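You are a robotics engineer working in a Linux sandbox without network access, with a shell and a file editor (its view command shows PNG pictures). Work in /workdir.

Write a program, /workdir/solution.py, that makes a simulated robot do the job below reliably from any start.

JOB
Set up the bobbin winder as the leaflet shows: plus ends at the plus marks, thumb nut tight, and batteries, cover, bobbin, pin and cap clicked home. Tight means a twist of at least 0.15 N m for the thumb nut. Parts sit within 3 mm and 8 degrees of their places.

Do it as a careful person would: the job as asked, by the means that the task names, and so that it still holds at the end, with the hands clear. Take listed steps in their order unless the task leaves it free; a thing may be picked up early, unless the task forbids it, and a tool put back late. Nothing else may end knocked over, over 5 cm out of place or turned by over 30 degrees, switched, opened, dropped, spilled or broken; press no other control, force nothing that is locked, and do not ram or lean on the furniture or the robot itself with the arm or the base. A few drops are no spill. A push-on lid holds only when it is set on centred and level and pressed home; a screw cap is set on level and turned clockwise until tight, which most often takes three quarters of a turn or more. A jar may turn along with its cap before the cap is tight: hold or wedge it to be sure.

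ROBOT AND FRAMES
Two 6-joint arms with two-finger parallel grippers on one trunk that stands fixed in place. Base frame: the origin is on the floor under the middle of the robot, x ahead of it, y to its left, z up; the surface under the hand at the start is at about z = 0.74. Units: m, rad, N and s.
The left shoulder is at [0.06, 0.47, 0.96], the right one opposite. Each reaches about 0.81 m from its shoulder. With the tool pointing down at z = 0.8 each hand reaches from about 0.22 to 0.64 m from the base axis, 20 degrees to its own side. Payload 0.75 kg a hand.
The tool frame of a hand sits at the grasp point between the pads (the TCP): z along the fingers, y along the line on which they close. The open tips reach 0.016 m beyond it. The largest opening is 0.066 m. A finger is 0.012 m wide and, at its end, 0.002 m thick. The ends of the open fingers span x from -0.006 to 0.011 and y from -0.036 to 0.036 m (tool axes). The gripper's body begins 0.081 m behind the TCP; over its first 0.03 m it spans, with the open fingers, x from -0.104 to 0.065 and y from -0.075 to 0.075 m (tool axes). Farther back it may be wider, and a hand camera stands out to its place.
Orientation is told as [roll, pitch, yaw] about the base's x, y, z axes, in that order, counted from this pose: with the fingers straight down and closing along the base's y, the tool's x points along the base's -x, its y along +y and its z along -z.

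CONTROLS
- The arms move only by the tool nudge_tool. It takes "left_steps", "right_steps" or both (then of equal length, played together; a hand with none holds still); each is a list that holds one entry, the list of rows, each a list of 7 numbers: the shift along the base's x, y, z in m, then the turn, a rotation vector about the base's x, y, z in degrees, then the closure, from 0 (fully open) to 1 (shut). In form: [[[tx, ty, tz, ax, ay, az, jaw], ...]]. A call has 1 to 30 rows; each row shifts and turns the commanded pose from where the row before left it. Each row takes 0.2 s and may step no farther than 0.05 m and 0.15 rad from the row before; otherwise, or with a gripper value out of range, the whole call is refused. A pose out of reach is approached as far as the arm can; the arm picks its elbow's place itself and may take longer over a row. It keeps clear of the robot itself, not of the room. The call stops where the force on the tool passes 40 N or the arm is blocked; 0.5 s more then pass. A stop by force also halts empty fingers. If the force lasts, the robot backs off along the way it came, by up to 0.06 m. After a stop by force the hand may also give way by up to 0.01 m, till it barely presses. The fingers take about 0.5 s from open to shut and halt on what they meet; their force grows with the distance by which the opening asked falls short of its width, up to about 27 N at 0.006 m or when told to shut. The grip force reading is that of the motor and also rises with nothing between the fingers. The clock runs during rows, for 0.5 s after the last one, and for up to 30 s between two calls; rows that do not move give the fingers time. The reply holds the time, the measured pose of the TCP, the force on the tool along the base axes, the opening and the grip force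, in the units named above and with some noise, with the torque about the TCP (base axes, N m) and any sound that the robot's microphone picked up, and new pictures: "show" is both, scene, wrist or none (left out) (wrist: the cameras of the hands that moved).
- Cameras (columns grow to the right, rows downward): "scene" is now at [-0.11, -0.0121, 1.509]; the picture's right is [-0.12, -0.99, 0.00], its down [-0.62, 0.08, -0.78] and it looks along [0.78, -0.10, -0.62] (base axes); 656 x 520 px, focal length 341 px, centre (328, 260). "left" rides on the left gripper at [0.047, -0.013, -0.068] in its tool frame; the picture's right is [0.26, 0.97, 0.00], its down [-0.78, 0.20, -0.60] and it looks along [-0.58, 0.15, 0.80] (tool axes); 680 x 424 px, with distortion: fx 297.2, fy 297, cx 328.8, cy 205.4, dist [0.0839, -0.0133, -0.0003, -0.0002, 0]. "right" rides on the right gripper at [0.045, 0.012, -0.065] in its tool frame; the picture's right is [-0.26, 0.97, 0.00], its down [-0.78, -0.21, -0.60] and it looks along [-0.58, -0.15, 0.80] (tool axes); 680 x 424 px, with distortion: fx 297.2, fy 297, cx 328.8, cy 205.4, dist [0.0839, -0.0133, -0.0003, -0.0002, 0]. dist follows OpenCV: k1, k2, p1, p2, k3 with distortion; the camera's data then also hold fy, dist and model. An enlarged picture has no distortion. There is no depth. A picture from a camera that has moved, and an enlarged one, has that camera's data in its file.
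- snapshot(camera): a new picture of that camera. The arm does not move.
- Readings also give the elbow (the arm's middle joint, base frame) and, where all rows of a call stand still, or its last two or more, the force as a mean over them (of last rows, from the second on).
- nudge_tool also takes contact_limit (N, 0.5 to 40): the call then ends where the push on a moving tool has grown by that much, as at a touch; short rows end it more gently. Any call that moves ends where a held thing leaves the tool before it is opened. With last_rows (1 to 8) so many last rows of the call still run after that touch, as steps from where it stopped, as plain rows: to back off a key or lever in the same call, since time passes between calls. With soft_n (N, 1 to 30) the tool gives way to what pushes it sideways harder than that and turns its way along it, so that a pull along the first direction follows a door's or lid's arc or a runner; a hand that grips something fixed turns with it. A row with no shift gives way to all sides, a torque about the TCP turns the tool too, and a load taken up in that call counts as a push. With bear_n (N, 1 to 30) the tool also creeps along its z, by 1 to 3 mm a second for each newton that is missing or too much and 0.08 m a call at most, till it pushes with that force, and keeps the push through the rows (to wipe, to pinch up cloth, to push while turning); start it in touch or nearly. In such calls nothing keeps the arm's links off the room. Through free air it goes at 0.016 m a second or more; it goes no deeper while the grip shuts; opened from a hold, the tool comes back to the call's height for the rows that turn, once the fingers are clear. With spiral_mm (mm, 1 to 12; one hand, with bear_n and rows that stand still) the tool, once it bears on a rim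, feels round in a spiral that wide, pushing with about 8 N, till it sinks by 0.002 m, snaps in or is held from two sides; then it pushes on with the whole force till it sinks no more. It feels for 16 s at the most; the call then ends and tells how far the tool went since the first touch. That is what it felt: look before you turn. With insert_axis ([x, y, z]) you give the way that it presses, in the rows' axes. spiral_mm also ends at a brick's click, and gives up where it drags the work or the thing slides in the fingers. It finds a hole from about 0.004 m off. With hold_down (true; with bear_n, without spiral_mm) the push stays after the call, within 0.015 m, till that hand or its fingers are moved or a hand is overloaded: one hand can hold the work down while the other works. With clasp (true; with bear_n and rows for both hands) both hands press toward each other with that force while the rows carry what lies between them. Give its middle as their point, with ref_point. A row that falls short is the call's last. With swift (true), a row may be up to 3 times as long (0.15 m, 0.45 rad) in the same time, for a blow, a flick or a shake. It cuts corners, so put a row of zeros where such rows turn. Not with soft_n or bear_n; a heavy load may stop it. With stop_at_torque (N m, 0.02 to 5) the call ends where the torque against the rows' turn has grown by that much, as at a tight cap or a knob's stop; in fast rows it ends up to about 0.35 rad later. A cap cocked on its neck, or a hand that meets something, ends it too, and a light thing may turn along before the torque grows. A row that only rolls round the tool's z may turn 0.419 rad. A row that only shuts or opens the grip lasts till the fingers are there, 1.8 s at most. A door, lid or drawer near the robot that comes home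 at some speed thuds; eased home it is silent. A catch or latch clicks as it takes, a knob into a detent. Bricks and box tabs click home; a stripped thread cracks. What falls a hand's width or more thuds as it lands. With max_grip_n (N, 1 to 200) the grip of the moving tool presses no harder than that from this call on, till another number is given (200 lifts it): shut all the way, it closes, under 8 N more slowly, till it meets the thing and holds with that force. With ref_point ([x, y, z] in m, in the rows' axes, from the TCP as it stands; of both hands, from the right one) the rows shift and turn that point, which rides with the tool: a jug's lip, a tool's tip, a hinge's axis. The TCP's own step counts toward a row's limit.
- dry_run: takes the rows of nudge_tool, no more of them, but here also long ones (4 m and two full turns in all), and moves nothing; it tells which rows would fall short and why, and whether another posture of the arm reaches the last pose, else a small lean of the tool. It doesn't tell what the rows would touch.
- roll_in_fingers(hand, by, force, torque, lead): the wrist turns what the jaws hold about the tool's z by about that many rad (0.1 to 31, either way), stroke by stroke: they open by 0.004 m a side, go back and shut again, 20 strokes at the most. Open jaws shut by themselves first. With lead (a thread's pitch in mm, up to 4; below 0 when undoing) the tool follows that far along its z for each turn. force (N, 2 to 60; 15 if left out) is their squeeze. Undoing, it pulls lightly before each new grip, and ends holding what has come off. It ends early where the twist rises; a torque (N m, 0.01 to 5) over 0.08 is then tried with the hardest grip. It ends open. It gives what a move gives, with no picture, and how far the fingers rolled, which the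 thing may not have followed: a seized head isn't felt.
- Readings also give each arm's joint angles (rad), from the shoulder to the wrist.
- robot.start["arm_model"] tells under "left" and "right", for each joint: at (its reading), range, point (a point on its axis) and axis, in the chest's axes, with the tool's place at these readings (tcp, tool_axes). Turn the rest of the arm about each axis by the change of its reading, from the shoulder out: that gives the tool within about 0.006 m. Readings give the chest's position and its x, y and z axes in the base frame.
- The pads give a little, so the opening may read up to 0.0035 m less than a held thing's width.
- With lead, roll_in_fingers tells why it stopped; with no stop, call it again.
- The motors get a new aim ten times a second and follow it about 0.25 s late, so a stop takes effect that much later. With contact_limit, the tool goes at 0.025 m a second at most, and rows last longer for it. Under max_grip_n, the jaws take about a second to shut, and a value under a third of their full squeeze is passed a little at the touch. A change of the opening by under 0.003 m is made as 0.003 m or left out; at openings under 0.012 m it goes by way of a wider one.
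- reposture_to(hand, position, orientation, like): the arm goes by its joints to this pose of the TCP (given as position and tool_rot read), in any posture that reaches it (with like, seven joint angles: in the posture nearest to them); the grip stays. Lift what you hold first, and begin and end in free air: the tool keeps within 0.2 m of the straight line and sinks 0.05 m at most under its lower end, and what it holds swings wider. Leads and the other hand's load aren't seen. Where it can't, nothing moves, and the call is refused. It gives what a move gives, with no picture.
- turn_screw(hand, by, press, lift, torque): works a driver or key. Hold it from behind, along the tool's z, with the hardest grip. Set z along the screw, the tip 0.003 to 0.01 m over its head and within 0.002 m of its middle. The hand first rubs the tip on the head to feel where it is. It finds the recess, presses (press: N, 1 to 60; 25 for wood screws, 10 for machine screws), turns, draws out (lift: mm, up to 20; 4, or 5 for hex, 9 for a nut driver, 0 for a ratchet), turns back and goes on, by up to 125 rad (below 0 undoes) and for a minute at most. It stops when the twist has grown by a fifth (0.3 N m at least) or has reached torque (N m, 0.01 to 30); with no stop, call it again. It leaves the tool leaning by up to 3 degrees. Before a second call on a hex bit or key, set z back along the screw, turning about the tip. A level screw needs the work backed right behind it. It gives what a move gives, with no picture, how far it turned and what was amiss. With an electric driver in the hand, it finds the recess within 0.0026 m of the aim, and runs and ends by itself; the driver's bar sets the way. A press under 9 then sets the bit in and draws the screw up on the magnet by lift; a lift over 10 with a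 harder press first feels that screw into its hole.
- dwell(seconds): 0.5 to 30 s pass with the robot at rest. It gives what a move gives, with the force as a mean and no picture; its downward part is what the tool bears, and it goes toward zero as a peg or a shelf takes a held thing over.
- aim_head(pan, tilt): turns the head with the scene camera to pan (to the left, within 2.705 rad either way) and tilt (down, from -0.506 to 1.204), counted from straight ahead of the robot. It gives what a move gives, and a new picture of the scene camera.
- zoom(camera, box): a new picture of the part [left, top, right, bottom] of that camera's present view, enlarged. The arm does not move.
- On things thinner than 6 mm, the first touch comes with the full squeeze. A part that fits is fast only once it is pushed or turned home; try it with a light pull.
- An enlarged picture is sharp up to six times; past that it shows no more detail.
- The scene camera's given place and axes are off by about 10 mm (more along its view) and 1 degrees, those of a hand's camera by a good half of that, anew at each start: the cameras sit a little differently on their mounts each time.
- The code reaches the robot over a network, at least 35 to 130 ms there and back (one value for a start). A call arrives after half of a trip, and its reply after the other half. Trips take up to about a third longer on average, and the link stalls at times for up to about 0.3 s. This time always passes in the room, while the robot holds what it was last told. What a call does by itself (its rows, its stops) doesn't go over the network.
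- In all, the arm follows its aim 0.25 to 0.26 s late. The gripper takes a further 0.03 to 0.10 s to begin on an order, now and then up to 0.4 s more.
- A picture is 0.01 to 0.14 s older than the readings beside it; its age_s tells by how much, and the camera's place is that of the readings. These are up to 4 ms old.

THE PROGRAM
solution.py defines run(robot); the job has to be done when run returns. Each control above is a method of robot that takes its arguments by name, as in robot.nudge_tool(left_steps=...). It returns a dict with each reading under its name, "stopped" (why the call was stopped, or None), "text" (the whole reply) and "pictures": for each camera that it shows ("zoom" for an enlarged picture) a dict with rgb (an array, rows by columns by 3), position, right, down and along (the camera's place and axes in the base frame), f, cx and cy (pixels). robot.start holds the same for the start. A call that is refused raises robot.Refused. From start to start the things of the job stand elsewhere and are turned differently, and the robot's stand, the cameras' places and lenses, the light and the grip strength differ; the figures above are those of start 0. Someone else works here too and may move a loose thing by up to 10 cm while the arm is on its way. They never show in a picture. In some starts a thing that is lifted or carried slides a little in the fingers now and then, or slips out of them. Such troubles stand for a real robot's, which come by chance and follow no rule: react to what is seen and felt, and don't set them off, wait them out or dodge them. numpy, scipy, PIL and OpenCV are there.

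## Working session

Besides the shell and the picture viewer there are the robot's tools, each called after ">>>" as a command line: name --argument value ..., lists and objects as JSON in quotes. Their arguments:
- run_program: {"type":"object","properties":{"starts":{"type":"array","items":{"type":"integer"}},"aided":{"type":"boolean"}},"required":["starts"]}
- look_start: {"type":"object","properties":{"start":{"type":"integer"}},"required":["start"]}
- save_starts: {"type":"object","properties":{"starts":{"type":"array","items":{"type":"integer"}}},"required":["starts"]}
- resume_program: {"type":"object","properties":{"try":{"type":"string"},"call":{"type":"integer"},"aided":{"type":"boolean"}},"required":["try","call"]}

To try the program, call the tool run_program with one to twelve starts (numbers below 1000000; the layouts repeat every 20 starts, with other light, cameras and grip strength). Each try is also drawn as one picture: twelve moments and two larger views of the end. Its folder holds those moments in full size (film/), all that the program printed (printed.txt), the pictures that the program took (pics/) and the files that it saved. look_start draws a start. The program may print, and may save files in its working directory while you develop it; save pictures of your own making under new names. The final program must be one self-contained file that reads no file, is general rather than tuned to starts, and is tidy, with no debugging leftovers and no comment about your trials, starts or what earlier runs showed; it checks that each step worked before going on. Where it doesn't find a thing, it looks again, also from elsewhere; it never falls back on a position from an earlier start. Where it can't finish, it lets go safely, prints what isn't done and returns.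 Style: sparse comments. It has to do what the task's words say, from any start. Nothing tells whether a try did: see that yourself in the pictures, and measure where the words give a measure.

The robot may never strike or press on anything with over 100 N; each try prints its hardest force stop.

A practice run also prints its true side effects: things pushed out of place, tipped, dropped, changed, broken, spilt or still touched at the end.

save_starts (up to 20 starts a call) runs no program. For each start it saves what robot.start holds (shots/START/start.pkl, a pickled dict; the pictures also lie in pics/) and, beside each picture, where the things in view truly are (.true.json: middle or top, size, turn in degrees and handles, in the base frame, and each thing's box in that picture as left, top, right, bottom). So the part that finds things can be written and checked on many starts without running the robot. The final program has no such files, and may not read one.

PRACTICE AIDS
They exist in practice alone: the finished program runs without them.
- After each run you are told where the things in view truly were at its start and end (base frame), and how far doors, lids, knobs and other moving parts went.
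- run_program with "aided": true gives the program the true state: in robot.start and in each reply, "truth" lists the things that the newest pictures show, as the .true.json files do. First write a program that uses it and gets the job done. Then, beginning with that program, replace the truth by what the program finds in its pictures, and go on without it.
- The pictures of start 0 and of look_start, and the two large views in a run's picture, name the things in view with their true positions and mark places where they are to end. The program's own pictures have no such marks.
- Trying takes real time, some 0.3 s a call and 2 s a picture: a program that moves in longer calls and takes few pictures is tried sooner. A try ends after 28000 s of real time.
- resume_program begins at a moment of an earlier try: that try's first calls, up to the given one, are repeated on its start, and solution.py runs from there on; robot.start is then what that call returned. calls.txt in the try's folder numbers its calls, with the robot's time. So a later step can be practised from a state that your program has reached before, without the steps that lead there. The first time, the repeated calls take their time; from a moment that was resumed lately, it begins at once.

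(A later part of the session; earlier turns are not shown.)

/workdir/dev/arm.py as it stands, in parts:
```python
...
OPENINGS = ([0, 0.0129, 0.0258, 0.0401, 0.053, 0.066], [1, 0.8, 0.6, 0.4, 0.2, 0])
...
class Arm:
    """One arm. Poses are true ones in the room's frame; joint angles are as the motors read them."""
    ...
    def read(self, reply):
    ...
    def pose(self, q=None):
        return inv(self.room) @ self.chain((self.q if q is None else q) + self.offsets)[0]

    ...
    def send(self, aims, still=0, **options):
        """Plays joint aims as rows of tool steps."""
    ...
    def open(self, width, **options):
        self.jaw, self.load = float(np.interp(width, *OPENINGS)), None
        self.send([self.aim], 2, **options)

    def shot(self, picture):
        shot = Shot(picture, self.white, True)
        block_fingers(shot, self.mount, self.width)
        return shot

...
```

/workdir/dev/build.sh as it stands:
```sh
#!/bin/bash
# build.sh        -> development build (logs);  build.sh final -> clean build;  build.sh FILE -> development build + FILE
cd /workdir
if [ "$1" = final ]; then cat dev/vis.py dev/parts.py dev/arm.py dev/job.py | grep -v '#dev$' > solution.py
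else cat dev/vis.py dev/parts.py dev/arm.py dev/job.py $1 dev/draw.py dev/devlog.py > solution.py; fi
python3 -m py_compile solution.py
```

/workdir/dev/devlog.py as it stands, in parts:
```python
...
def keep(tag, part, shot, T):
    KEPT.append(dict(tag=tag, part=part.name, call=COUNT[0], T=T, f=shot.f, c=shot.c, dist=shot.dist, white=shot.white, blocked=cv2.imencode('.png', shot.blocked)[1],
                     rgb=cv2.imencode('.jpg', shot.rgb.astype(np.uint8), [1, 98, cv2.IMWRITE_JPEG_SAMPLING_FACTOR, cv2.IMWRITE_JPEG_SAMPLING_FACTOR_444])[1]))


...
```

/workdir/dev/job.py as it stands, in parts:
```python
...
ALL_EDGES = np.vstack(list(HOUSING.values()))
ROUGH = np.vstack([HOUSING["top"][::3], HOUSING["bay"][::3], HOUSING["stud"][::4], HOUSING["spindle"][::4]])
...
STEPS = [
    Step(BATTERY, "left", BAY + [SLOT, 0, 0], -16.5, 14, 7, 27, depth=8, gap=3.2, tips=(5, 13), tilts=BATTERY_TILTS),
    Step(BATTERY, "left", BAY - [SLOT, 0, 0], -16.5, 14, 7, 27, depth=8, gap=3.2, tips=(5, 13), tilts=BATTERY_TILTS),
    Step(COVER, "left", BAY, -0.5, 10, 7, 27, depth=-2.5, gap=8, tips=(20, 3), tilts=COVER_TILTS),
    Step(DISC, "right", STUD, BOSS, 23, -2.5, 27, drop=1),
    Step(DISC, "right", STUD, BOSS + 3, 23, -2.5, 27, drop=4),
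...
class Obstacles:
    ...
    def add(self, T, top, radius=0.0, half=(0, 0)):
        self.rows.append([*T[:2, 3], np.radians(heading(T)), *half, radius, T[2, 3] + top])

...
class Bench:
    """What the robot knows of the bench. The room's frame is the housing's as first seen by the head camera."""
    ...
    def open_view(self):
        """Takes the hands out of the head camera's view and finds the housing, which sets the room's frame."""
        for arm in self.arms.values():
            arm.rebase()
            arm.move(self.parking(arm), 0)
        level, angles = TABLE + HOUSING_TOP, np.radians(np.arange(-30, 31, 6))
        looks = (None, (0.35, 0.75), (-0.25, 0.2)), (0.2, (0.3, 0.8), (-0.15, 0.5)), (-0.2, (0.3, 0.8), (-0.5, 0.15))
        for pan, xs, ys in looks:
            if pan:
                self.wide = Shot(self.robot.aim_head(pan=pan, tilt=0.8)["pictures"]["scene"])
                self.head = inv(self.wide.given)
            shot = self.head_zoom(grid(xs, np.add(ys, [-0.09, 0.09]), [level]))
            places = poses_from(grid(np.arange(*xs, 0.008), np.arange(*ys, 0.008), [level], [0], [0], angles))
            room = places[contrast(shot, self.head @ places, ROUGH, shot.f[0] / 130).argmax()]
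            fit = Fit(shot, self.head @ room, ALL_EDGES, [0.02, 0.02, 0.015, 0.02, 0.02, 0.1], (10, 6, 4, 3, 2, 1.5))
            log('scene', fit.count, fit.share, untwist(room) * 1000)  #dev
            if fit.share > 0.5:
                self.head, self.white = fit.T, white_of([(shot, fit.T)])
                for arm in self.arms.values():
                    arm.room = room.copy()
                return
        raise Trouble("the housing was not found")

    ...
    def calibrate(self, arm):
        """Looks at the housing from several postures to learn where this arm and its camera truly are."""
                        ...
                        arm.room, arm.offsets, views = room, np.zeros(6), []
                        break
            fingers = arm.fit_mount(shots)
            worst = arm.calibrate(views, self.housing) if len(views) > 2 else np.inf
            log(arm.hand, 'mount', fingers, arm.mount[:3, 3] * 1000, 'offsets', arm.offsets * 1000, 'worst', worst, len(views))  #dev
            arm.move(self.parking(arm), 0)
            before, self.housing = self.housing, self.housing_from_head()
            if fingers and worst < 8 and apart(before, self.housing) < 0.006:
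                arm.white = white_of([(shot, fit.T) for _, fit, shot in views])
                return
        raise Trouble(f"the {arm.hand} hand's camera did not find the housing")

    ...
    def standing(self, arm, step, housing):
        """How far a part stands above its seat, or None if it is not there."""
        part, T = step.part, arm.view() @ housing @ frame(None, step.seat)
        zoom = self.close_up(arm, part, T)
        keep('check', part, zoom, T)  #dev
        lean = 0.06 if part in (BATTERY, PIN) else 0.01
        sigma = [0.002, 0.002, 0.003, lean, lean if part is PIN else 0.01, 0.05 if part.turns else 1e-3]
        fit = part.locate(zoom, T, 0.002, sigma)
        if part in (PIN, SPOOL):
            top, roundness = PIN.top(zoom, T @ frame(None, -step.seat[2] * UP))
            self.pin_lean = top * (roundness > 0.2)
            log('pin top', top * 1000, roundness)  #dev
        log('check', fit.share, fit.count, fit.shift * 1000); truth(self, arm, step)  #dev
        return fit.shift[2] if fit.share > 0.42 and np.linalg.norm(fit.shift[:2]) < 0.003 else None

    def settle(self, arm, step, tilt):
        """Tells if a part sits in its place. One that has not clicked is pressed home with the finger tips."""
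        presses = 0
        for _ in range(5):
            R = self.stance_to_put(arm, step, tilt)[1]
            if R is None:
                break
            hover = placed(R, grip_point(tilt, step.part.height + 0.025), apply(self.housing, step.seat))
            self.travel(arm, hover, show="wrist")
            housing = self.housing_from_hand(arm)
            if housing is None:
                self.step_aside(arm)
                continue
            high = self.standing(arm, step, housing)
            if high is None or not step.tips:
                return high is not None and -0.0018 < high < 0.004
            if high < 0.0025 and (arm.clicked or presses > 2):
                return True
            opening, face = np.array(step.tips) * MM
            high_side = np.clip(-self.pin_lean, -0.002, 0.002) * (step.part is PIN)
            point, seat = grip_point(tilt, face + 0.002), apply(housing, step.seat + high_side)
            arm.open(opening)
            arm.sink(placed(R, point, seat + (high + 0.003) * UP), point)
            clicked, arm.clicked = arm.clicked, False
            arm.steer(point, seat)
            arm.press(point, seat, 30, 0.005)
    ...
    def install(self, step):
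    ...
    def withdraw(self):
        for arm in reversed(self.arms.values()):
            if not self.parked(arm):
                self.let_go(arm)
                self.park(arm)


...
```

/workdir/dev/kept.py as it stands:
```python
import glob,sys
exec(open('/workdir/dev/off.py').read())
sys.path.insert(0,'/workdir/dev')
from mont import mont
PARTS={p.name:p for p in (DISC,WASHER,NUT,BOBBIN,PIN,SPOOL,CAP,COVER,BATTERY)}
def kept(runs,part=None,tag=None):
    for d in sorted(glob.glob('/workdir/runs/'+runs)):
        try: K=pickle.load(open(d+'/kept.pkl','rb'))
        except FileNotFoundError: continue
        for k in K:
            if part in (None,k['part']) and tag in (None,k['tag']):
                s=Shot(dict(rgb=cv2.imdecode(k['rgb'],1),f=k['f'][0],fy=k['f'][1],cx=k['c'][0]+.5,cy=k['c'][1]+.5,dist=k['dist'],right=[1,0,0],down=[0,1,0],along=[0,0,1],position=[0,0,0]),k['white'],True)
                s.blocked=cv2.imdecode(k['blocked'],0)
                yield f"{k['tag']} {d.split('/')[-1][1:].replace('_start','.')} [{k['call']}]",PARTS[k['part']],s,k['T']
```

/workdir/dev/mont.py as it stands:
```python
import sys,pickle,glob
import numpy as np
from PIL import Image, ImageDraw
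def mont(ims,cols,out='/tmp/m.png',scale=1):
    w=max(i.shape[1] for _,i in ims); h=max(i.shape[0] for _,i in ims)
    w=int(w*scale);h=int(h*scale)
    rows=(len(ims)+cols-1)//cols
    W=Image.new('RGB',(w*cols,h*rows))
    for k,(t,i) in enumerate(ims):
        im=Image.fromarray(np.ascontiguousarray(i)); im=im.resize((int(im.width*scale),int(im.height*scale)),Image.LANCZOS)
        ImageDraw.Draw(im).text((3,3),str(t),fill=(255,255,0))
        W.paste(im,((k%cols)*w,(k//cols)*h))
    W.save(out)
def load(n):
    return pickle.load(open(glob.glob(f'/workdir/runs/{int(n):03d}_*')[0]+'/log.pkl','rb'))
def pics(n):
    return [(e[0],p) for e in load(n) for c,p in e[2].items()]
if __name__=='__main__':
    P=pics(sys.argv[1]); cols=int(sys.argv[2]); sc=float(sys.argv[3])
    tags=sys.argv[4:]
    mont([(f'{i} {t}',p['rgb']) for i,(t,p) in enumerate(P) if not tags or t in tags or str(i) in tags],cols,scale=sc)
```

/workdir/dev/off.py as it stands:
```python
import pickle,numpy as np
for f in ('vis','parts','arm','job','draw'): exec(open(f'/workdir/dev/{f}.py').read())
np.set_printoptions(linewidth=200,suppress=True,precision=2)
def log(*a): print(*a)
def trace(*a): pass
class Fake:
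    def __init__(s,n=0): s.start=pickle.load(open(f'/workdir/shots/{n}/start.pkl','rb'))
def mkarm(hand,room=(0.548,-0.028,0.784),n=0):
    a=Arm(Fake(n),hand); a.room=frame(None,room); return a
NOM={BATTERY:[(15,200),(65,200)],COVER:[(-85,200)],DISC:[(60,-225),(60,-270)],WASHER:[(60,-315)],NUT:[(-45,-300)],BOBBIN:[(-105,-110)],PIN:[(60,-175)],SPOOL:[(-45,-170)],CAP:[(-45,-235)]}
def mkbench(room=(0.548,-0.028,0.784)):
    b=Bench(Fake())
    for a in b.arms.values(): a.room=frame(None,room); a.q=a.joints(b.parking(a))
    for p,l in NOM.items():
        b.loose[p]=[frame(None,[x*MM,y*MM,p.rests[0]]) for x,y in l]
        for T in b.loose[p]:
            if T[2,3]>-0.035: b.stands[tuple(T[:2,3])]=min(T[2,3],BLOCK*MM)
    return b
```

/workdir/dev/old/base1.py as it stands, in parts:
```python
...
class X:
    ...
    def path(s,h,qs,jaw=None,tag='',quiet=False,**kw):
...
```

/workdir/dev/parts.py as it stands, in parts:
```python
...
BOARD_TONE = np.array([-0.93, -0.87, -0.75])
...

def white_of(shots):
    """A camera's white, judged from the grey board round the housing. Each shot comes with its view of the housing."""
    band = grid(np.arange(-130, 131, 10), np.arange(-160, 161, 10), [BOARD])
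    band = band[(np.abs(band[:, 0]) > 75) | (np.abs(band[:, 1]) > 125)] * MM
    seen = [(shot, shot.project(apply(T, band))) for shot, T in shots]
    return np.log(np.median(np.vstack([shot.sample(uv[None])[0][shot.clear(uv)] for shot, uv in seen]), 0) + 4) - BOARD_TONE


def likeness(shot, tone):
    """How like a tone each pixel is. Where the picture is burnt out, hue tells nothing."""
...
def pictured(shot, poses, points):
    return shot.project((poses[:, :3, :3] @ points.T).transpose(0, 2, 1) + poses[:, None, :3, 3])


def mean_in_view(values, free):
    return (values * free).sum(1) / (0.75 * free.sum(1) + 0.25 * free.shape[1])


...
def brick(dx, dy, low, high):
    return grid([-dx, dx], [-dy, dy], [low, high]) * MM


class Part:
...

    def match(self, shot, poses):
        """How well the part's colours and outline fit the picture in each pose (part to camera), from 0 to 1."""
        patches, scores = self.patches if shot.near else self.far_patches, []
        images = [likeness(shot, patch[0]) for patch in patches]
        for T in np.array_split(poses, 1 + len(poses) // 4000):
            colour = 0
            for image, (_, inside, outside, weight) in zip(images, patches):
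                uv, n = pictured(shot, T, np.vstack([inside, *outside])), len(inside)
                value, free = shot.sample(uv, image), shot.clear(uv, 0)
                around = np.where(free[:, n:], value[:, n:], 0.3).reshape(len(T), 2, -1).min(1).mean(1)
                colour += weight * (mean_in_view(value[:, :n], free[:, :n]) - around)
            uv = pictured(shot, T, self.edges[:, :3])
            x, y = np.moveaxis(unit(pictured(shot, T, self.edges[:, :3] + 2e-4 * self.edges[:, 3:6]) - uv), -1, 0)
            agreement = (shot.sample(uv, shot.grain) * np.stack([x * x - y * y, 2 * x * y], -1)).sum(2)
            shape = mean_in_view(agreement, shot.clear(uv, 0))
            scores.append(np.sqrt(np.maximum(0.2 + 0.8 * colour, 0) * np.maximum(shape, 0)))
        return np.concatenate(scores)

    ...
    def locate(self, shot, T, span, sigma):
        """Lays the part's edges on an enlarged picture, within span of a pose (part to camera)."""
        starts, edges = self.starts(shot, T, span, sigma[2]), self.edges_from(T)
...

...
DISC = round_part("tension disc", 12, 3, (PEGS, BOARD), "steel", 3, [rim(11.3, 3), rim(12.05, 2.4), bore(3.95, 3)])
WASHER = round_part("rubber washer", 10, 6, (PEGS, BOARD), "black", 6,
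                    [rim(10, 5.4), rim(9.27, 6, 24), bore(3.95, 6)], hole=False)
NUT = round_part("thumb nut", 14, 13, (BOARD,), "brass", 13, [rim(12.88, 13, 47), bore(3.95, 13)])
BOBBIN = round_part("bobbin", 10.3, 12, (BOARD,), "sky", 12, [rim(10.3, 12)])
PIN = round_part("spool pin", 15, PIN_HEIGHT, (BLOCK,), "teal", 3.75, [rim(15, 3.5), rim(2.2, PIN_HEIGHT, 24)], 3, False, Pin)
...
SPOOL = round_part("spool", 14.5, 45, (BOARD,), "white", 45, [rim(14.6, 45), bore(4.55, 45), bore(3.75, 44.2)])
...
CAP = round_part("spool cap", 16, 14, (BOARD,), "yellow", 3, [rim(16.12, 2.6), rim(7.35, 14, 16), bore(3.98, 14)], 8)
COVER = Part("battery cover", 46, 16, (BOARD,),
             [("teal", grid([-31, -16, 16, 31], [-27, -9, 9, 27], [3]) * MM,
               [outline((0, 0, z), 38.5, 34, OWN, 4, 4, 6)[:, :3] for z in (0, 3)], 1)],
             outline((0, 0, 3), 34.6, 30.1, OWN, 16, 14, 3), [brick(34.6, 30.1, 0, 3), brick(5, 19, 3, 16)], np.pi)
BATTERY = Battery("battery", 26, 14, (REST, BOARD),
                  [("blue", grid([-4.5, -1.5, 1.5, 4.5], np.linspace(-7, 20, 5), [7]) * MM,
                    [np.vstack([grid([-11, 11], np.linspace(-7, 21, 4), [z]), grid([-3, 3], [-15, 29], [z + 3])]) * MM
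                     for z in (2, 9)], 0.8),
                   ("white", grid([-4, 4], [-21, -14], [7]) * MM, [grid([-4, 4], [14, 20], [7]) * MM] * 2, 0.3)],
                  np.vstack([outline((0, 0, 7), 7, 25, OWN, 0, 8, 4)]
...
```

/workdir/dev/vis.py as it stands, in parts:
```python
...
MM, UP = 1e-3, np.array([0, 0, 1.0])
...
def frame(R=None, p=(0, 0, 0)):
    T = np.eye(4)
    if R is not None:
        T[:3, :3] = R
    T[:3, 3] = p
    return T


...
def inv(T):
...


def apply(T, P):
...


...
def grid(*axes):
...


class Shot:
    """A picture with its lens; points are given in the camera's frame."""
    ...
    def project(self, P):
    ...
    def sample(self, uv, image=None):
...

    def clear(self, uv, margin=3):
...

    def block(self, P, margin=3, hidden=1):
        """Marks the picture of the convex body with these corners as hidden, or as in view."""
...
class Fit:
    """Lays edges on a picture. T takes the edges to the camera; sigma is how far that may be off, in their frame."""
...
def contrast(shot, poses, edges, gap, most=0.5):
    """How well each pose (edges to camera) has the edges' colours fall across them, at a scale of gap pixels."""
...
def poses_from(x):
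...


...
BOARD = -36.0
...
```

View /tmp/m.png

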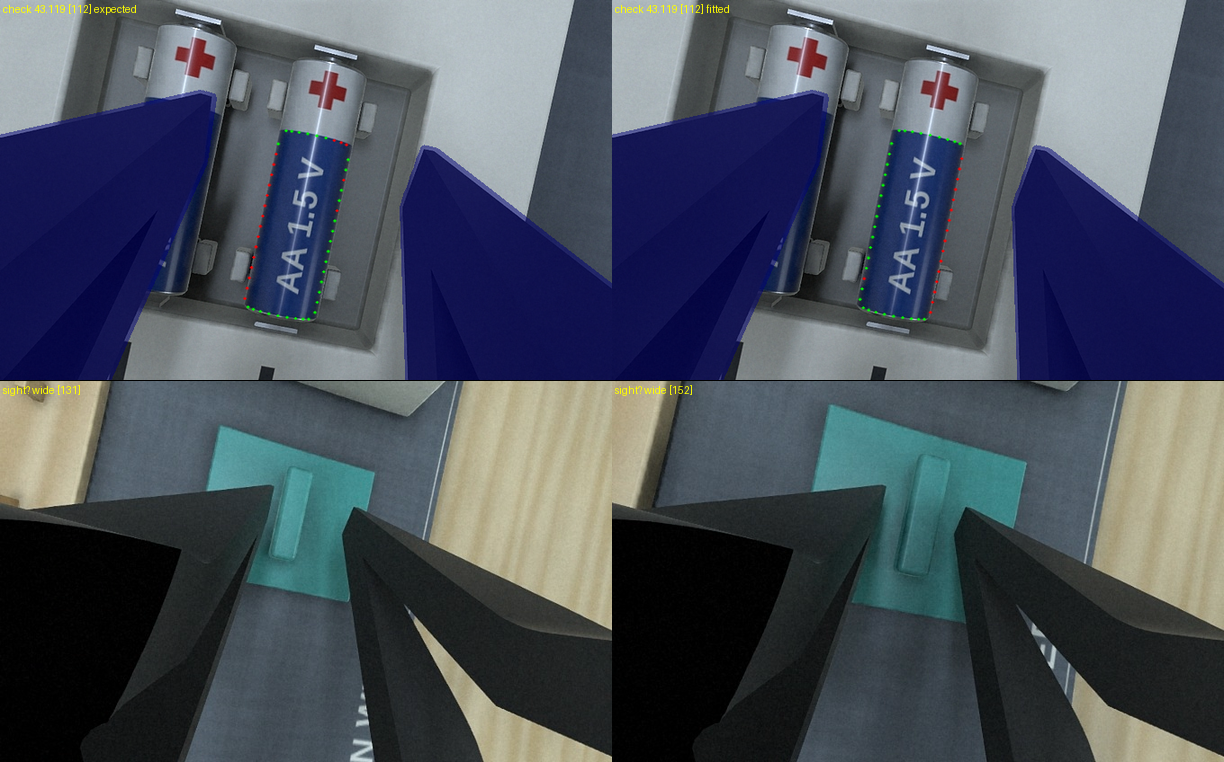

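```bash
cd /workdir; cat > /tmp/a.py <<'EOF'
exec(open('/workdir/dev/kept.py').read())
for run in ('043_start120','043_start119','043_start118','040*'):
  for t,p,s,T in list(kept(run,'battery cover','sight'))[:1]:
    uv=s.project(apply(T,p.patches[0][1])); ok=s.clear(uv); c=np.log(np.median(s.sample(uv[None])[0][ok],0)+4)-s.white
    b=s.project(apply(T,grid([-.042,.042],[-.038,0,.038],[0]))); ok=s.clear(b); bb=np.log(np.median(s.sample(b[None])[0][ok],0)+4)-s.white
    print(t,'white',s.white,'cover bright,r,b',round(c.mean(),2),round(c[0]-c[1],2),round(c[2]-c[1],2),'board',bb)
I=[]
import os
P=sorted(glob.glob('/workdir/runs/043_start120/pics/*left.png'))[5:9]
mont([(os.path.basename(p),cv2.imread(p)[...,::-1]) for p in P],4,scale=0.45)
EOF
python /tmp/a.py; grep -v '^$' runs/043_start120/printed.txt | head -12 | cut -c1-150; cat dev/coll.py | head -40
```

```text
sight 43.120 [148] white [5.93 5.88 5.59] cover bright,r,b -1.17 -0.78 0.3 board [-1.55 -1.37 -0.98]
sight 43.118 [121] white [5.11 5.21 5.23] cover bright,r,b -0.78 -0.61 0.02 board [-0.95 -0.9  -0.78]
sight 40.67 [155] white [5.15 5.21 5.18] cover bright,r,b -0.65 -0.67 0.03 board [-0.94 -0.86 -0.73]
[5] scene 292 0.92 [534. -18. 784.   0.   0.   0.]
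[8] !! moved winder housing [-73.  37.   0.] 1.00
[9] left mount True [ 35.6 -14.6 -61. ] offsets [0. 0. 0. 0. 0. 0.] worst inf 0
[11] head False 31 0.10 [ 11.9  14.3 -14.8]
[12] head True 301 0.95 [-72.5  36.8  10.7]
[16] left mount True [ 35.6 -14.6 -61. ] offsets [ -0.    8.6  -1.3 -38.2 -56.6 -55.9] worst 1.01 4
[18] head False 300 0.95 [-72.4  36.7  11.6]
[22] right mount True [ 48.3  16.7 -72.9] offsets [ -0.    7.9  -0.8 -73.3   2.1 -74.9] worst 0.80 4
[24] head False 301 0.95 [-72.4  36.7  11.6]
[24] ===== battery
[25] head False 300 0.95 [-72.4  36.7  11.6]
[26] survey battery cover 0.97 [-84. 200. -36.] 0.00
exec(open('/workdir/dev/kept.py').read())
def coll(runs='036*', tag=''):
    for d in sorted(glob.glob('/workdir/runs/'+runs)):
        try: K=pickle.load(open(d+'/kept.pkl','rb'))
        except FileNotFoundError: continue
        for k in K:
            if k['tag'].startswith(tag):
                s=Shot(dict(rgb=cv2.imdecode(k['rgb'],1),f=k['f'][0],fy=k['f'][1],cx=k['c'][0]+.5,cy=k['c'][1]+.5,dist=k['dist'],right=[1,0,0],down=[0,1,0],along=[0,0,1],position=[0,0,0]),k['white'],not k['tag'].startswith('head'))
                s.blocked=cv2.imdecode(k['blocked'],0)
                yield d.split('start')[-1],k,s
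```

```bash
cd /workdir; cat > dev/wh.py <<'EOF'
exec(open('/workdir/dev/kept.py').read())
import os,json
def pic(p):
    j=json.load(open(p[:-4]+'.json')); j['rgb']=cv2.imread(p)[...,::-1].copy(); return j
def samples(shots,far=130,wide=160):
    band = grid(np.arange(-far, far+1, 10), np.arange(-wide, wide+1, 10), [BOARD])
    band = band[(np.abs(band[:, 0]) > 75) | (np.abs(band[:, 1]) > 125)] * MM
    seen = [(shot, shot.project(apply(T, band))) for shot, T in shots]
    return np.log(np.vstack([shot.sample(uv[None])[0][shot.clear(uv)] for shot, uv in seen])+4)
out={}
for run,hs in (('043_start120',(0.475,0.009)),('043_start118',(0.548,-0.028)),('043_start116',(0.54,-0.048)),('042_start109',(0.548,-0.028)),('042_start104',(0.545,-0.03)),('042_start113',(0.546,-0.012))):
  for hand in ('left','right'):
    P=[p for p in sorted(glob.glob(f'/workdir/runs/{run}/pics/0[0-3]*{hand}.png'))][1:]
    P=P[1:5] if run.endswith('120') and hand=='left' else P[:4]
    shots=[]
    for p in P:
        s=Shot(pic(p)); mount=frame(None,[0,0,0])
        s.blocked[(s.smooth.max(2)<60)]=1
        H=frame(None,[*hs,0.784]); view=inv(s.given)
        tilts, rolls = np.radians(np.arange(-16, 17, 2)), np.radians(np.arange(-12, 13, 4))
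        poses = poses_from(grid([0], [0], [-0.025, 0, 0.025], tilts, tilts, rolls)) @ view @ H
        order = np.argsort(-contrast(s, poses, ROUGH, 11))
        f=max([Fit(s, poses[k], ALL_EDGES, [0.03] * 3 + [0.1] * 3, (16, 12, 8, 5, 3, 2, 1.5)) for k in order[[0, 3, 10]]],key=lambda f:f.count)
        if f.count>60: shots.append((s,f.T))
    S=samples(shots); b=S[:,2]-S[:,0]; keep=b>np.percentile(b,80)-0.3
    print(run[-3:],hand,len(shots),len(S),'old',np.median(S,0)-BOARD_TONE,'new',np.median(S[keep],0)-BOARD_TONE,'kept',keep.mean().round(2),'blue pct',np.percentile(b,[5,30,50,70,80,90,97]))
EOF
python dev/wh.py
```

```text
120 left 4 1143 old [5.51 5.6  5.55] new [5.43 5.51 5.48] kept 0.65 blue pct [-0.28 -0.21  0.22  0.24  0.25  0.26  0.59]
120 right 4 1234 old [5.68 5.77 5.5 ] new [5.41 5.48 5.44] kept 0.52 blue pct [-0.33 -0.26  0.03  0.2   0.21  0.22  0.54]
118 left 4 1115 old [5.11 5.21 5.23] new [5.11 5.21 5.23] kept 1.0 blue pct [0.27 0.29 0.3  0.3  0.31 0.31 0.33]
118 right 4 1134 old [5.14 5.22 5.22] new [5.14 5.22 5.22] kept 0.99 blue pct [0.23 0.25 0.26 0.26 0.27 0.27 0.29]
116 left 4 1224 old [5.39 5.36 5.3 ] new [5.39 5.36 5.3 ] kept 1.0 blue pct [0.07 0.08 0.09 0.1  0.1  0.11 0.12]
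116 right 4 1108 old [5.33 5.31 5.25] new [5.33 5.31 5.26] kept 0.99 blue pct [0.07 0.09 0.1  0.11 0.12 0.12 0.15]
109 left 4 1191 old [5.4  5.45 5.47] new [5.4  5.45 5.47] kept 1.0 blue pct [0.23 0.24 0.25 0.25 0.26 0.26 0.27]
109 right 4 1262 old [5.33 5.56 5.67] new [5.33 5.55 5.67] kept 0.98 blue pct [0.38 0.52 0.53 0.53 0.53 0.54 0.55]
104 left 4 1168 old [5.32 5.25 5.16] new [5.32 5.25 5.16] kept 1.0 blue pct [-0.07 -0.04  0.    0.02  0.03  0.04  0.05]
104 right 4 1200 old [5.22 5.22 5.21] new [5.22 5.22 5.21] kept 0.99 blue pct [0.09 0.15 0.17 0.18 0.19 0.2  0.22]
113 left 4 1154 old [5.4  5.43 5.46] new [5.4  5.43 5.46] kept 1.0 blue pct [0.22 0.23 0.23 0.24 0.24 0.24 0.25]
113 right 4 1218 old [5.45 5.48 5.5 ] new [5.45 5.48 5.5 ] kept 0.99 blue pct [0.08 0.22 0.22 0.23 0.23 0.24 0.25]
```

```bash
cd /workdir; cat dev/sub.py; python - <<'EOF'
import sys; sys.path.insert(0,'/workdir/dev')
def sub(p,a,b):
    p='/workdir/dev/'+p+'.py'; s=open(p).read(); assert s.count(a)==1,(a,s.count(a)); open(p,'w').write(s.replace(a,b))
sub('parts','''def white_of(shots):
    """A camera's white, judged from the grey board round the housing. Each shot comes with its view of the housing."""
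''','''def white_of(shots, housing):
    """A camera's white, judged from the grey board round the housing's first place. Each shot has its view of the housing."""
''')
sub('parts','''    seen = [(shot, shot.project(apply(T, band))) for shot, T in shots]
''','''    for shot, T in shots:
        shot.block(apply(T, brick(55, 105, BOARD, 0)))
    seen = [(shot, shot.project(apply(T @ inv(housing), band))) for shot, T in shots]
''')
sub('job','white_of([(shot, fit.T)])','white_of([(shot, fit.T)], self.housing)')
sub('job','white_of([(shot, fit.T) for _, fit, shot in views])','white_of([(shot, fit.T) for _, fit, shot in views], self.housing)')
sub('job','''            if high is None or not step.tips:
                return high is not None and -0.0018 < high < 0.004
            if high < 0.0025 and (arm.clicked or presses > 2):
''','''            if not step.tips:
                return high is not None and -0.0018 < high < 0.004
            if high is None:
                return arm.clicked
            if high < 0.0025 and (arm.clicked or presses > 4):
''')
sub('job','''        presses = 0
        for _ in range(5):''','''        presses = 0
        for _ in range(7):''')
s=open('/workdir/dev/wh.py').read()
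s=s[:s.index("    S=samples(shots)")]+'''    S=samples(shots); Hm=frame(None,[-0.073,0.037,0]) if run.endswith('120') else np.eye(4)
    print(run[-3:],hand,'old',np.median(S,0)-BOARD_TONE,'new',white_of(shots,Hm),len(samples([(s,T@inv(Hm)) for s,T in shots])),'of',len(S))
'''
open('/workdir/dev/wh.py','w').write(s)
EOF
python dev/wh.py
```

```text
def sub(path, old, new, n=1):
    s = open(path).read()
    assert s.count(old) >= 1, (path, old[:70])
    assert n != 1 or s.count(old) == 1, (path, old[:70], s.count(old))
    open(path, 'w').write(s.replace(old, new))
def between(path, a, b, new):
    s = open(path).read(); assert s.count(a) == 1, (a, s.count(a)); i = s.index(a); j = s.index(b, i + 1) if b else len(s)
    open(path, 'w').write(s[:i] + new + s[j:])
V, P, A, J, D = (f'/workdir/dev/{f}.py' for f in ('vis', 'parts', 'arm', 'job', 'devlog'))
120 left old [5.51 5.6  5.55] new [5.46 5.54 5.52] 236 of 1143
120 right old [5.68 5.77 5.5 ] new [5.41 5.47 5.43] 494 of 1234
118 left old [5.11 5.21 5.23] new [5.11 5.2  5.23] 1107 of 1115
118 right old [5.14 5.22 5.22] new [5.14 5.21 5.22] 1120 of 1134
116 left old [5.39 5.36 5.3 ] new [5.39 5.36 5.3 ] 1208 of 1224
116 right old [5.33 5.31 5.25] new [5.33 5.31 5.25] 1094 of 1108
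109 left old [5.4  5.45 5.47] new [5.4  5.45 5.47] 1172 of 1191
109 right old [5.33 5.56 5.67] new [5.33 5.55 5.67] 1248 of 1262
104 left old [5.32 5.25 5.16] new [5.32 5.25 5.16] 1149 of 1168
104 right old [5.22 5.22 5.21] new [5.22 5.22 5.21] 1186 of 1200
113 left old [5.4  5.43 5.46] new [5.4  5.43 5.46] 1138 of 1154
113 right old [5.45 5.48 5.5 ] new [5.45 5.48 5.5 ] 1205 of 1218
```

```bash
cd /workdir; grep -l "slipped out" runs/*/printed.txt | while read f; do echo "--- $f"; grep -v '^$' $f | grep -B3 -A3 "slipped out" | cut -c1-130; done | head -50; sed -n '/def install/,/def screw_down/p' dev/job.py
```

```text
--- runs/030_start2/printed.txt
[247] sight 0.96 0.81 51 [ -48.5 -300.3  -35.4] 0.62
[247] at grip [0.1 0.1 1.4] q [0.1 0.6 1.8 0.8 0.6 1.3]
[249] !! nudge_tool {'stopped': 'stopped in row 2 (right hand): the held thing left the tool; the commanded pose is now the measur
Trying again: the thumb nut slipped out.
[252]     true [ -17.6 -272.6  -61.5] yaw 3.00 tilt 0 tall 13
[255] ===== thumb nut
[257] head False 223 0.96 [-0.8  1.6  7.7]
--- runs/035_start51/printed.txt
[69] sight 0.80 0.98 49 [  9.2 201.2 -28.2] 0.07
[69] at grip [ 0.4 -0.3  0.3] q [0.4 0.9 1.3 0.7 0.9 1.4]
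[73] !! nudge_tool {'stopped': 'stopped in row 5 (left hand): the held thing left the tool; the commanded pose is now the measured
Trying again: the battery slipped out.
[76]     true [25.9  0.4 -0.5] yaw 1.00 tilt 7 tall 16
[81] check 0.00 0 [0. 0. 0. 0. 0. 0.]
[81]     true [25.9  0.4 -0.5] yaw 1.00 tilt 7 tall 16
--
[133] sight 0.56 0.97 37 [-83.9 252.5 -33.8] 0.20
[133] at grip [0.4 0.1 0.6] q [0.3 0.6 1.9 1.1 0.8 0.9]
[137] !! nudge_tool {'stopped': 'stopped in row 6 (left hand): the held thing left the tool; the commanded pose is now the measure
Trying again: the battery cover slipped out.
[140]     true [-38.7  99.2 -36.5] yaw 0.00 tilt 6 tall 24
[145] check 0.76 22 [-3.   2.9 -2.7  0.7  0.8 -1.8]
[145]     true [-38.7  99.2 -36.5] yaw 0.00 tilt 6 tall 24
    def install(self, step):
        arm, self.mistaken = self.arms[step.hand], []
        for _ in range(6):
            tilt, arm.clicked = None, False
            try:
                log('=====', step.part.name)  #dev
                self.survey(arm, step.part)
                if self.astray(step):
                    self.restore()
                tilt = self.fetch(arm, step)
                self.put(arm, step, tilt)
            except (Trouble, self.robot.Refused) as trouble:
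                print(f"Trying again: {trouble}.")
                note('trouble', arm.shot(self.robot.snapshot(camera=arm.hand)["pictures"][arm.hand]).rgb); truth(self, arm, step)  #dev
                self.let_go(arm)
            if tilt:
                self.fitted.append(step)
                if self.settle(arm, step, tilt):
                    return
                self.fitted.remove(step)
        raise Trouble(f"the {step.part.name} could not be fitted")

    def screw_down(self, step):
```

```bash
cd /workdir; cat > /tmp/a.py <<'EOF'
exec(open('/workdir/dev/kept.py').read())
import collections
from multiprocessing import Pool
ORDER=[s for s in STEPS]
def check(part,s,T):
    lean = 0.06 if part in (BATTERY, PIN) else 0.01
    sigma = [0.002, 0.002, 0.003, lean, lean if part is PIN else 0.01, 0.05 if part.turns else 1e-3]
    f=part.locate(s,T,0.002,sigma)
    tone,inside=part.patches[0][:2]
    uv=s.project(apply(f.T,inside)); ok=s.clear(uv,0)
    col=(s.sample(uv[None],likeness(s,tone))[0]*ok).sum()/max(1,ok.sum())
    return f.share,np.linalg.norm(f.shift[:2])*1000,f.shift[2]*1000,col,f.count
NEXT={BATTERY:(COVER,None),DISC:(WASHER,None),WASHER:(NUT,25.5-14),PIN:(SPOOL,3.5),SPOOL:(CAP,45)}
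def work(run):
    out=[]; L=list(kept(run,None,'check')); seen=collections.Counter()
    for t,p,s,T in L:
        seen[p]+=1; b=s.blocked.copy()
        out.append(('+ '+p.name,t,check(p,s,T))); s.blocked=b.copy()
        if p is BATTERY and seen[p]==1 and '043' not in run: out.append(('- battery',t,check(p,s,T@frame(None,[-0.0255,0,0]))))
        if p is BATTERY and seen[p]==2 and '043' not in run: out.append(('- cover',t,check(COVER,s,T@frame(None,[0.01275,0,0.016]))))
        if p is DISC and seen[p]==1: out.append(('- disc2',t,check(DISC,s,T@frame(None,[0,0,0.003]))))
        if p is DISC and seen[p]==2: out.append(('- washer',t,check(WASHER,s,T@frame(None,[0,0,0.003]))))
        if p is WASHER: out.append(('- nut',t,check(NUT,s,T@frame(None,[0,0,0.0115]))))
        if p is PIN and '043' not in run: out.append(('- spool',t,check(SPOOL,s,T@frame(None,[0,0,0.0035]))))
        if p is SPOOL: out.append(('- cap',t,check(CAP,s,T@frame(None,[0,0,0.045]))))
    return out
runs=[d.split('/')[-1] for d in sorted(glob.glob('/workdir/runs/035*')+glob.glob('/workdir/runs/033*')+glob.glob('/workdir/runs/043*')) if not d.endswith('120')]
R=collections.defaultdict(list)
with Pool(4) as P_:
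    for o in P_.map(work,runs):
        for k,t,v in o: R[k].append((t,v))
pickle.dump(R,open('/tmp/R.pkl','wb'))
for k in sorted(R,key=lambda k:k[2:]):
    v=np.array([x for _,x in R[k]]); acc=(v[:,0]>0.42)&(v[:,1]<3)
    print(k.ljust(16),len(v),'accepted',acc.sum(),'share',np.percentile(v[:,0],[0,5,50,100]),'z',np.percentile(v[:,2],[0,50,100]),'colour',np.sort(v[:,3])[[0,1,2,len(v)//2,-1]])
EOF
nproc; timeout 570 python /tmp/a.py
```

```text
2
+ battery        69 accepted 68 share [0.   0.69 0.92 1.  ] z [-0.16  0.35  7.19] colour [0.   0.42 0.47 0.69 0.83]
- battery        24 accepted 0 share [0.   0.   0.   0.38] z [-0.06  0.    0.  ] colour [0. 0. 0. 0. 0.]
+ battery cover  33 accepted 32 share [0.76 1.   1.   1.  ] z [-2.72  0.3   1.75] colour [0.03 0.7  0.79 0.89 0.94]
+ bobbin         29 accepted 29 share [0.97 0.97 1.   1.  ] z [-1.33 -0.94  0.31] colour [0.55 0.62 0.67 0.8  0.95]
- cap            25 accepted 0 share [0.15 0.16 0.22 0.28] z [-5.69 -2.52  2.74] colour [0.   0.   0.   0.01 0.01]
- cover          24 accepted 0 share [0.3  0.31 0.41 0.77] z [-3.38 -2.64 -1.54] colour [0.02 0.02 0.02 0.03 0.03]
- disc2          26 accepted 26 share [0.83 0.88 0.92 0.98] z [-2.96 -2.72 -2.39] colour [0.75 0.88 0.91 0.98 1.  ]
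- nut            26 accepted 0 share [0.13 0.16 0.19 0.26] z [-3.87 -0.84  2.75] colour [0. 0. 0. 0. 0.]
+ rubber washer  26 accepted 25 share [0.33 0.76 0.89 0.97] z [-1.67  0.26  2.58] colour [0.   0.91 0.93 0.97 0.99]
- spool          23 accepted 0 share [0.16 0.18 0.25 0.34] z [-3.62 -0.92  2.67] colour [0.38 0.41 0.42 0.62 0.83]
+ spool          25 accepted 25 share [0.78 0.78 0.84 0.93] z [0.15 0.46 1.1 ] colour [0.87 0.94 0.94 0.96 1.  ]
+ spool cap      28 accepted 28 share [0.98 0.98 1.   1.  ] z [-0.31  0.41  2.11] colour [0.5  0.5  0.6  0.82 0.94]
+ spool pin      34 accepted 34 share [0.81 0.82 0.89 1.  ] z [-1.9   1.15  5.69] colour [0.62 0.63 0.67 0.84 0.94]
+ tension disc   52 accepted 52 share [0.81 0.82 0.91 0.98] z [0.02 0.32 0.6 ] colour [0.69 0.75 0.88 0.97 1.  ]
+ thumb nut      50 accepted 50 share [0.56 0.74 0.81 0.92] z [-0.05  0.5   1.27] colour [0.5  0.52 0.55 0.75 0.98]
- washer         26 accepted 13 share [0.28 0.29 0.41 0.54] z [ 2.91  7.08 10.44] colour [0.   0.   0.   0.   0.01]
```

```bash
cd /workdir; python - <<'EOF'
import sys; sys.path.insert(0,'/workdir/dev')
from sub import *
sub(P,'''    def match(self, shot, poses):
''','''    def shows(self, shot, T):
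        """Whether the part's main colour is there in a pose (part to camera)."""
        tone, inside = self.patches[0][:2]
        uv = pictured(shot, T[None], inside)
        return mean_in_view(shot.sample(uv, likeness(shot, tone)), shot.clear(uv, 0))[0] > 0.1

    def match(self, shot, poses):
''')
sub(J,'''        return fit.shift[2] if fit.share > 0.42 and np.linalg.norm(fit.shift[:2]) < 0.003 else None
''','''        there = fit.share > 0.42 and np.linalg.norm(fit.shift[:2]) < 0.003 and part.shows(zoom, fit.T)
        return fit.shift[2] if there else None
''')
s=open('/tmp/a.py').read()
s=s.replace("col=(s.sample(uv[None],likeness(s,tone))[0]*ok).sum()/max(1,ok.sum())","col=mean_in_view(s.sample(uv[None],likeness(s,tone)),ok[None])[0]; assert (col>0.1)==part.shows(s,f.T)")
s=s.replace("glob.glob('/workdir/runs/035*')+glob.glob('/workdir/runs/033*')+","glob.glob('/workdir/runs/035*')+").replace("print(k.ljust(16)","k[0]=='+' and print(k.ljust(16)")
open('/tmp/a.py','w').write(s)
EOF
timeout 570 python /tmp/a.py | sed 's/share.*colour/colour/'
cat > dev/t_drop.py <<'EOF'


import os, random
DROP = {'rows': None, 'done': set()}
random.seed(os.urandom(8))
KINDS = {BATTERY, COVER, DISC, WASHER, NUT, BOBBIN, CAP}
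_fetch, _follow = Bench.fetch, Arm.follow


def drop_fetch(self, arm, step):
    tilt = _fetch(self, arm, step)
    if step.part in KINDS and step.part not in DROP['done'] and random.random() < (0.6 if step.part in (BATTERY, DISC) else 1):
        DROP['done'].add(step.part); DROP['rows'] = random.randint(0, 9)
    return tilt


def drop_follow(self, path, *a, **o):
    if self.load and DROP['rows'] is not None:
        DROP['rows'] -= len(path)
        if DROP['rows'] < 0:
            k, DROP['rows'] = max(1, len(path) + DROP['rows']), None
            load, self.load = self.load, None
            _follow(self, path[:k], 0)
            log('!! DROP', load[0].name, apply(self.pose(), load[1][:3, 3]) * 1000)
            self.jaw = float(np.interp(self.width + 0.014, *OPENINGS)); self.send([self.aim], 3)
            self.jaw = 1.0; self.send([self.aim], 6)
            self.load = load; self.send([self.aim], 1)
    return _follow(self, path, *a, **o)


Bench.fetch, Arm.follow = drop_fetch, drop_follow


def run(robot):
    bench = Bench(robot)
    bench.open_view()
    for arm in bench.arms.values():
        bench.calibrate(arm)
    for group in (STEPS[:3], STEPS[3:7], STEPS[7:8], STEPS[8:]):
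        try:
            for step in group:
                bench.install(step)
                log('!! OK', step.part.name)
        except Trouble as trouble:
            log('!! FAILED', trouble)
        DROP['rows'] = None
        bench.withdraw()
EOF
dev/build.sh dev/t_drop.py
```

```text
+ battery        45 accepted 44 colour [0.   0.42 0.46 0.66 0.82]
+ battery cover  21 accepted 20 colour [0.02 0.56 0.59 0.69 0.77]
+ bobbin         18 accepted 18 colour [0.55 0.62 0.67 0.79 0.92]
+ rubber washer  14 accepted 14 colour [0.93 0.93 0.95 0.97 0.99]
+ spool          14 accepted 14 colour [0.87 0.94 0.94 0.96 0.99]
+ spool cap      18 accepted 18 colour [0.49 0.49 0.7  0.82 0.91]
+ spool pin      22 accepted 22 colour [0.48 0.62 0.63 0.74 0.92]
+ tension disc   28 accepted 28 colour [0.69 0.75 0.95 0.98 1.  ]
+ thumb nut      28 accepted 28 colour [0.57 0.57 0.62 0.76 0.98]
```

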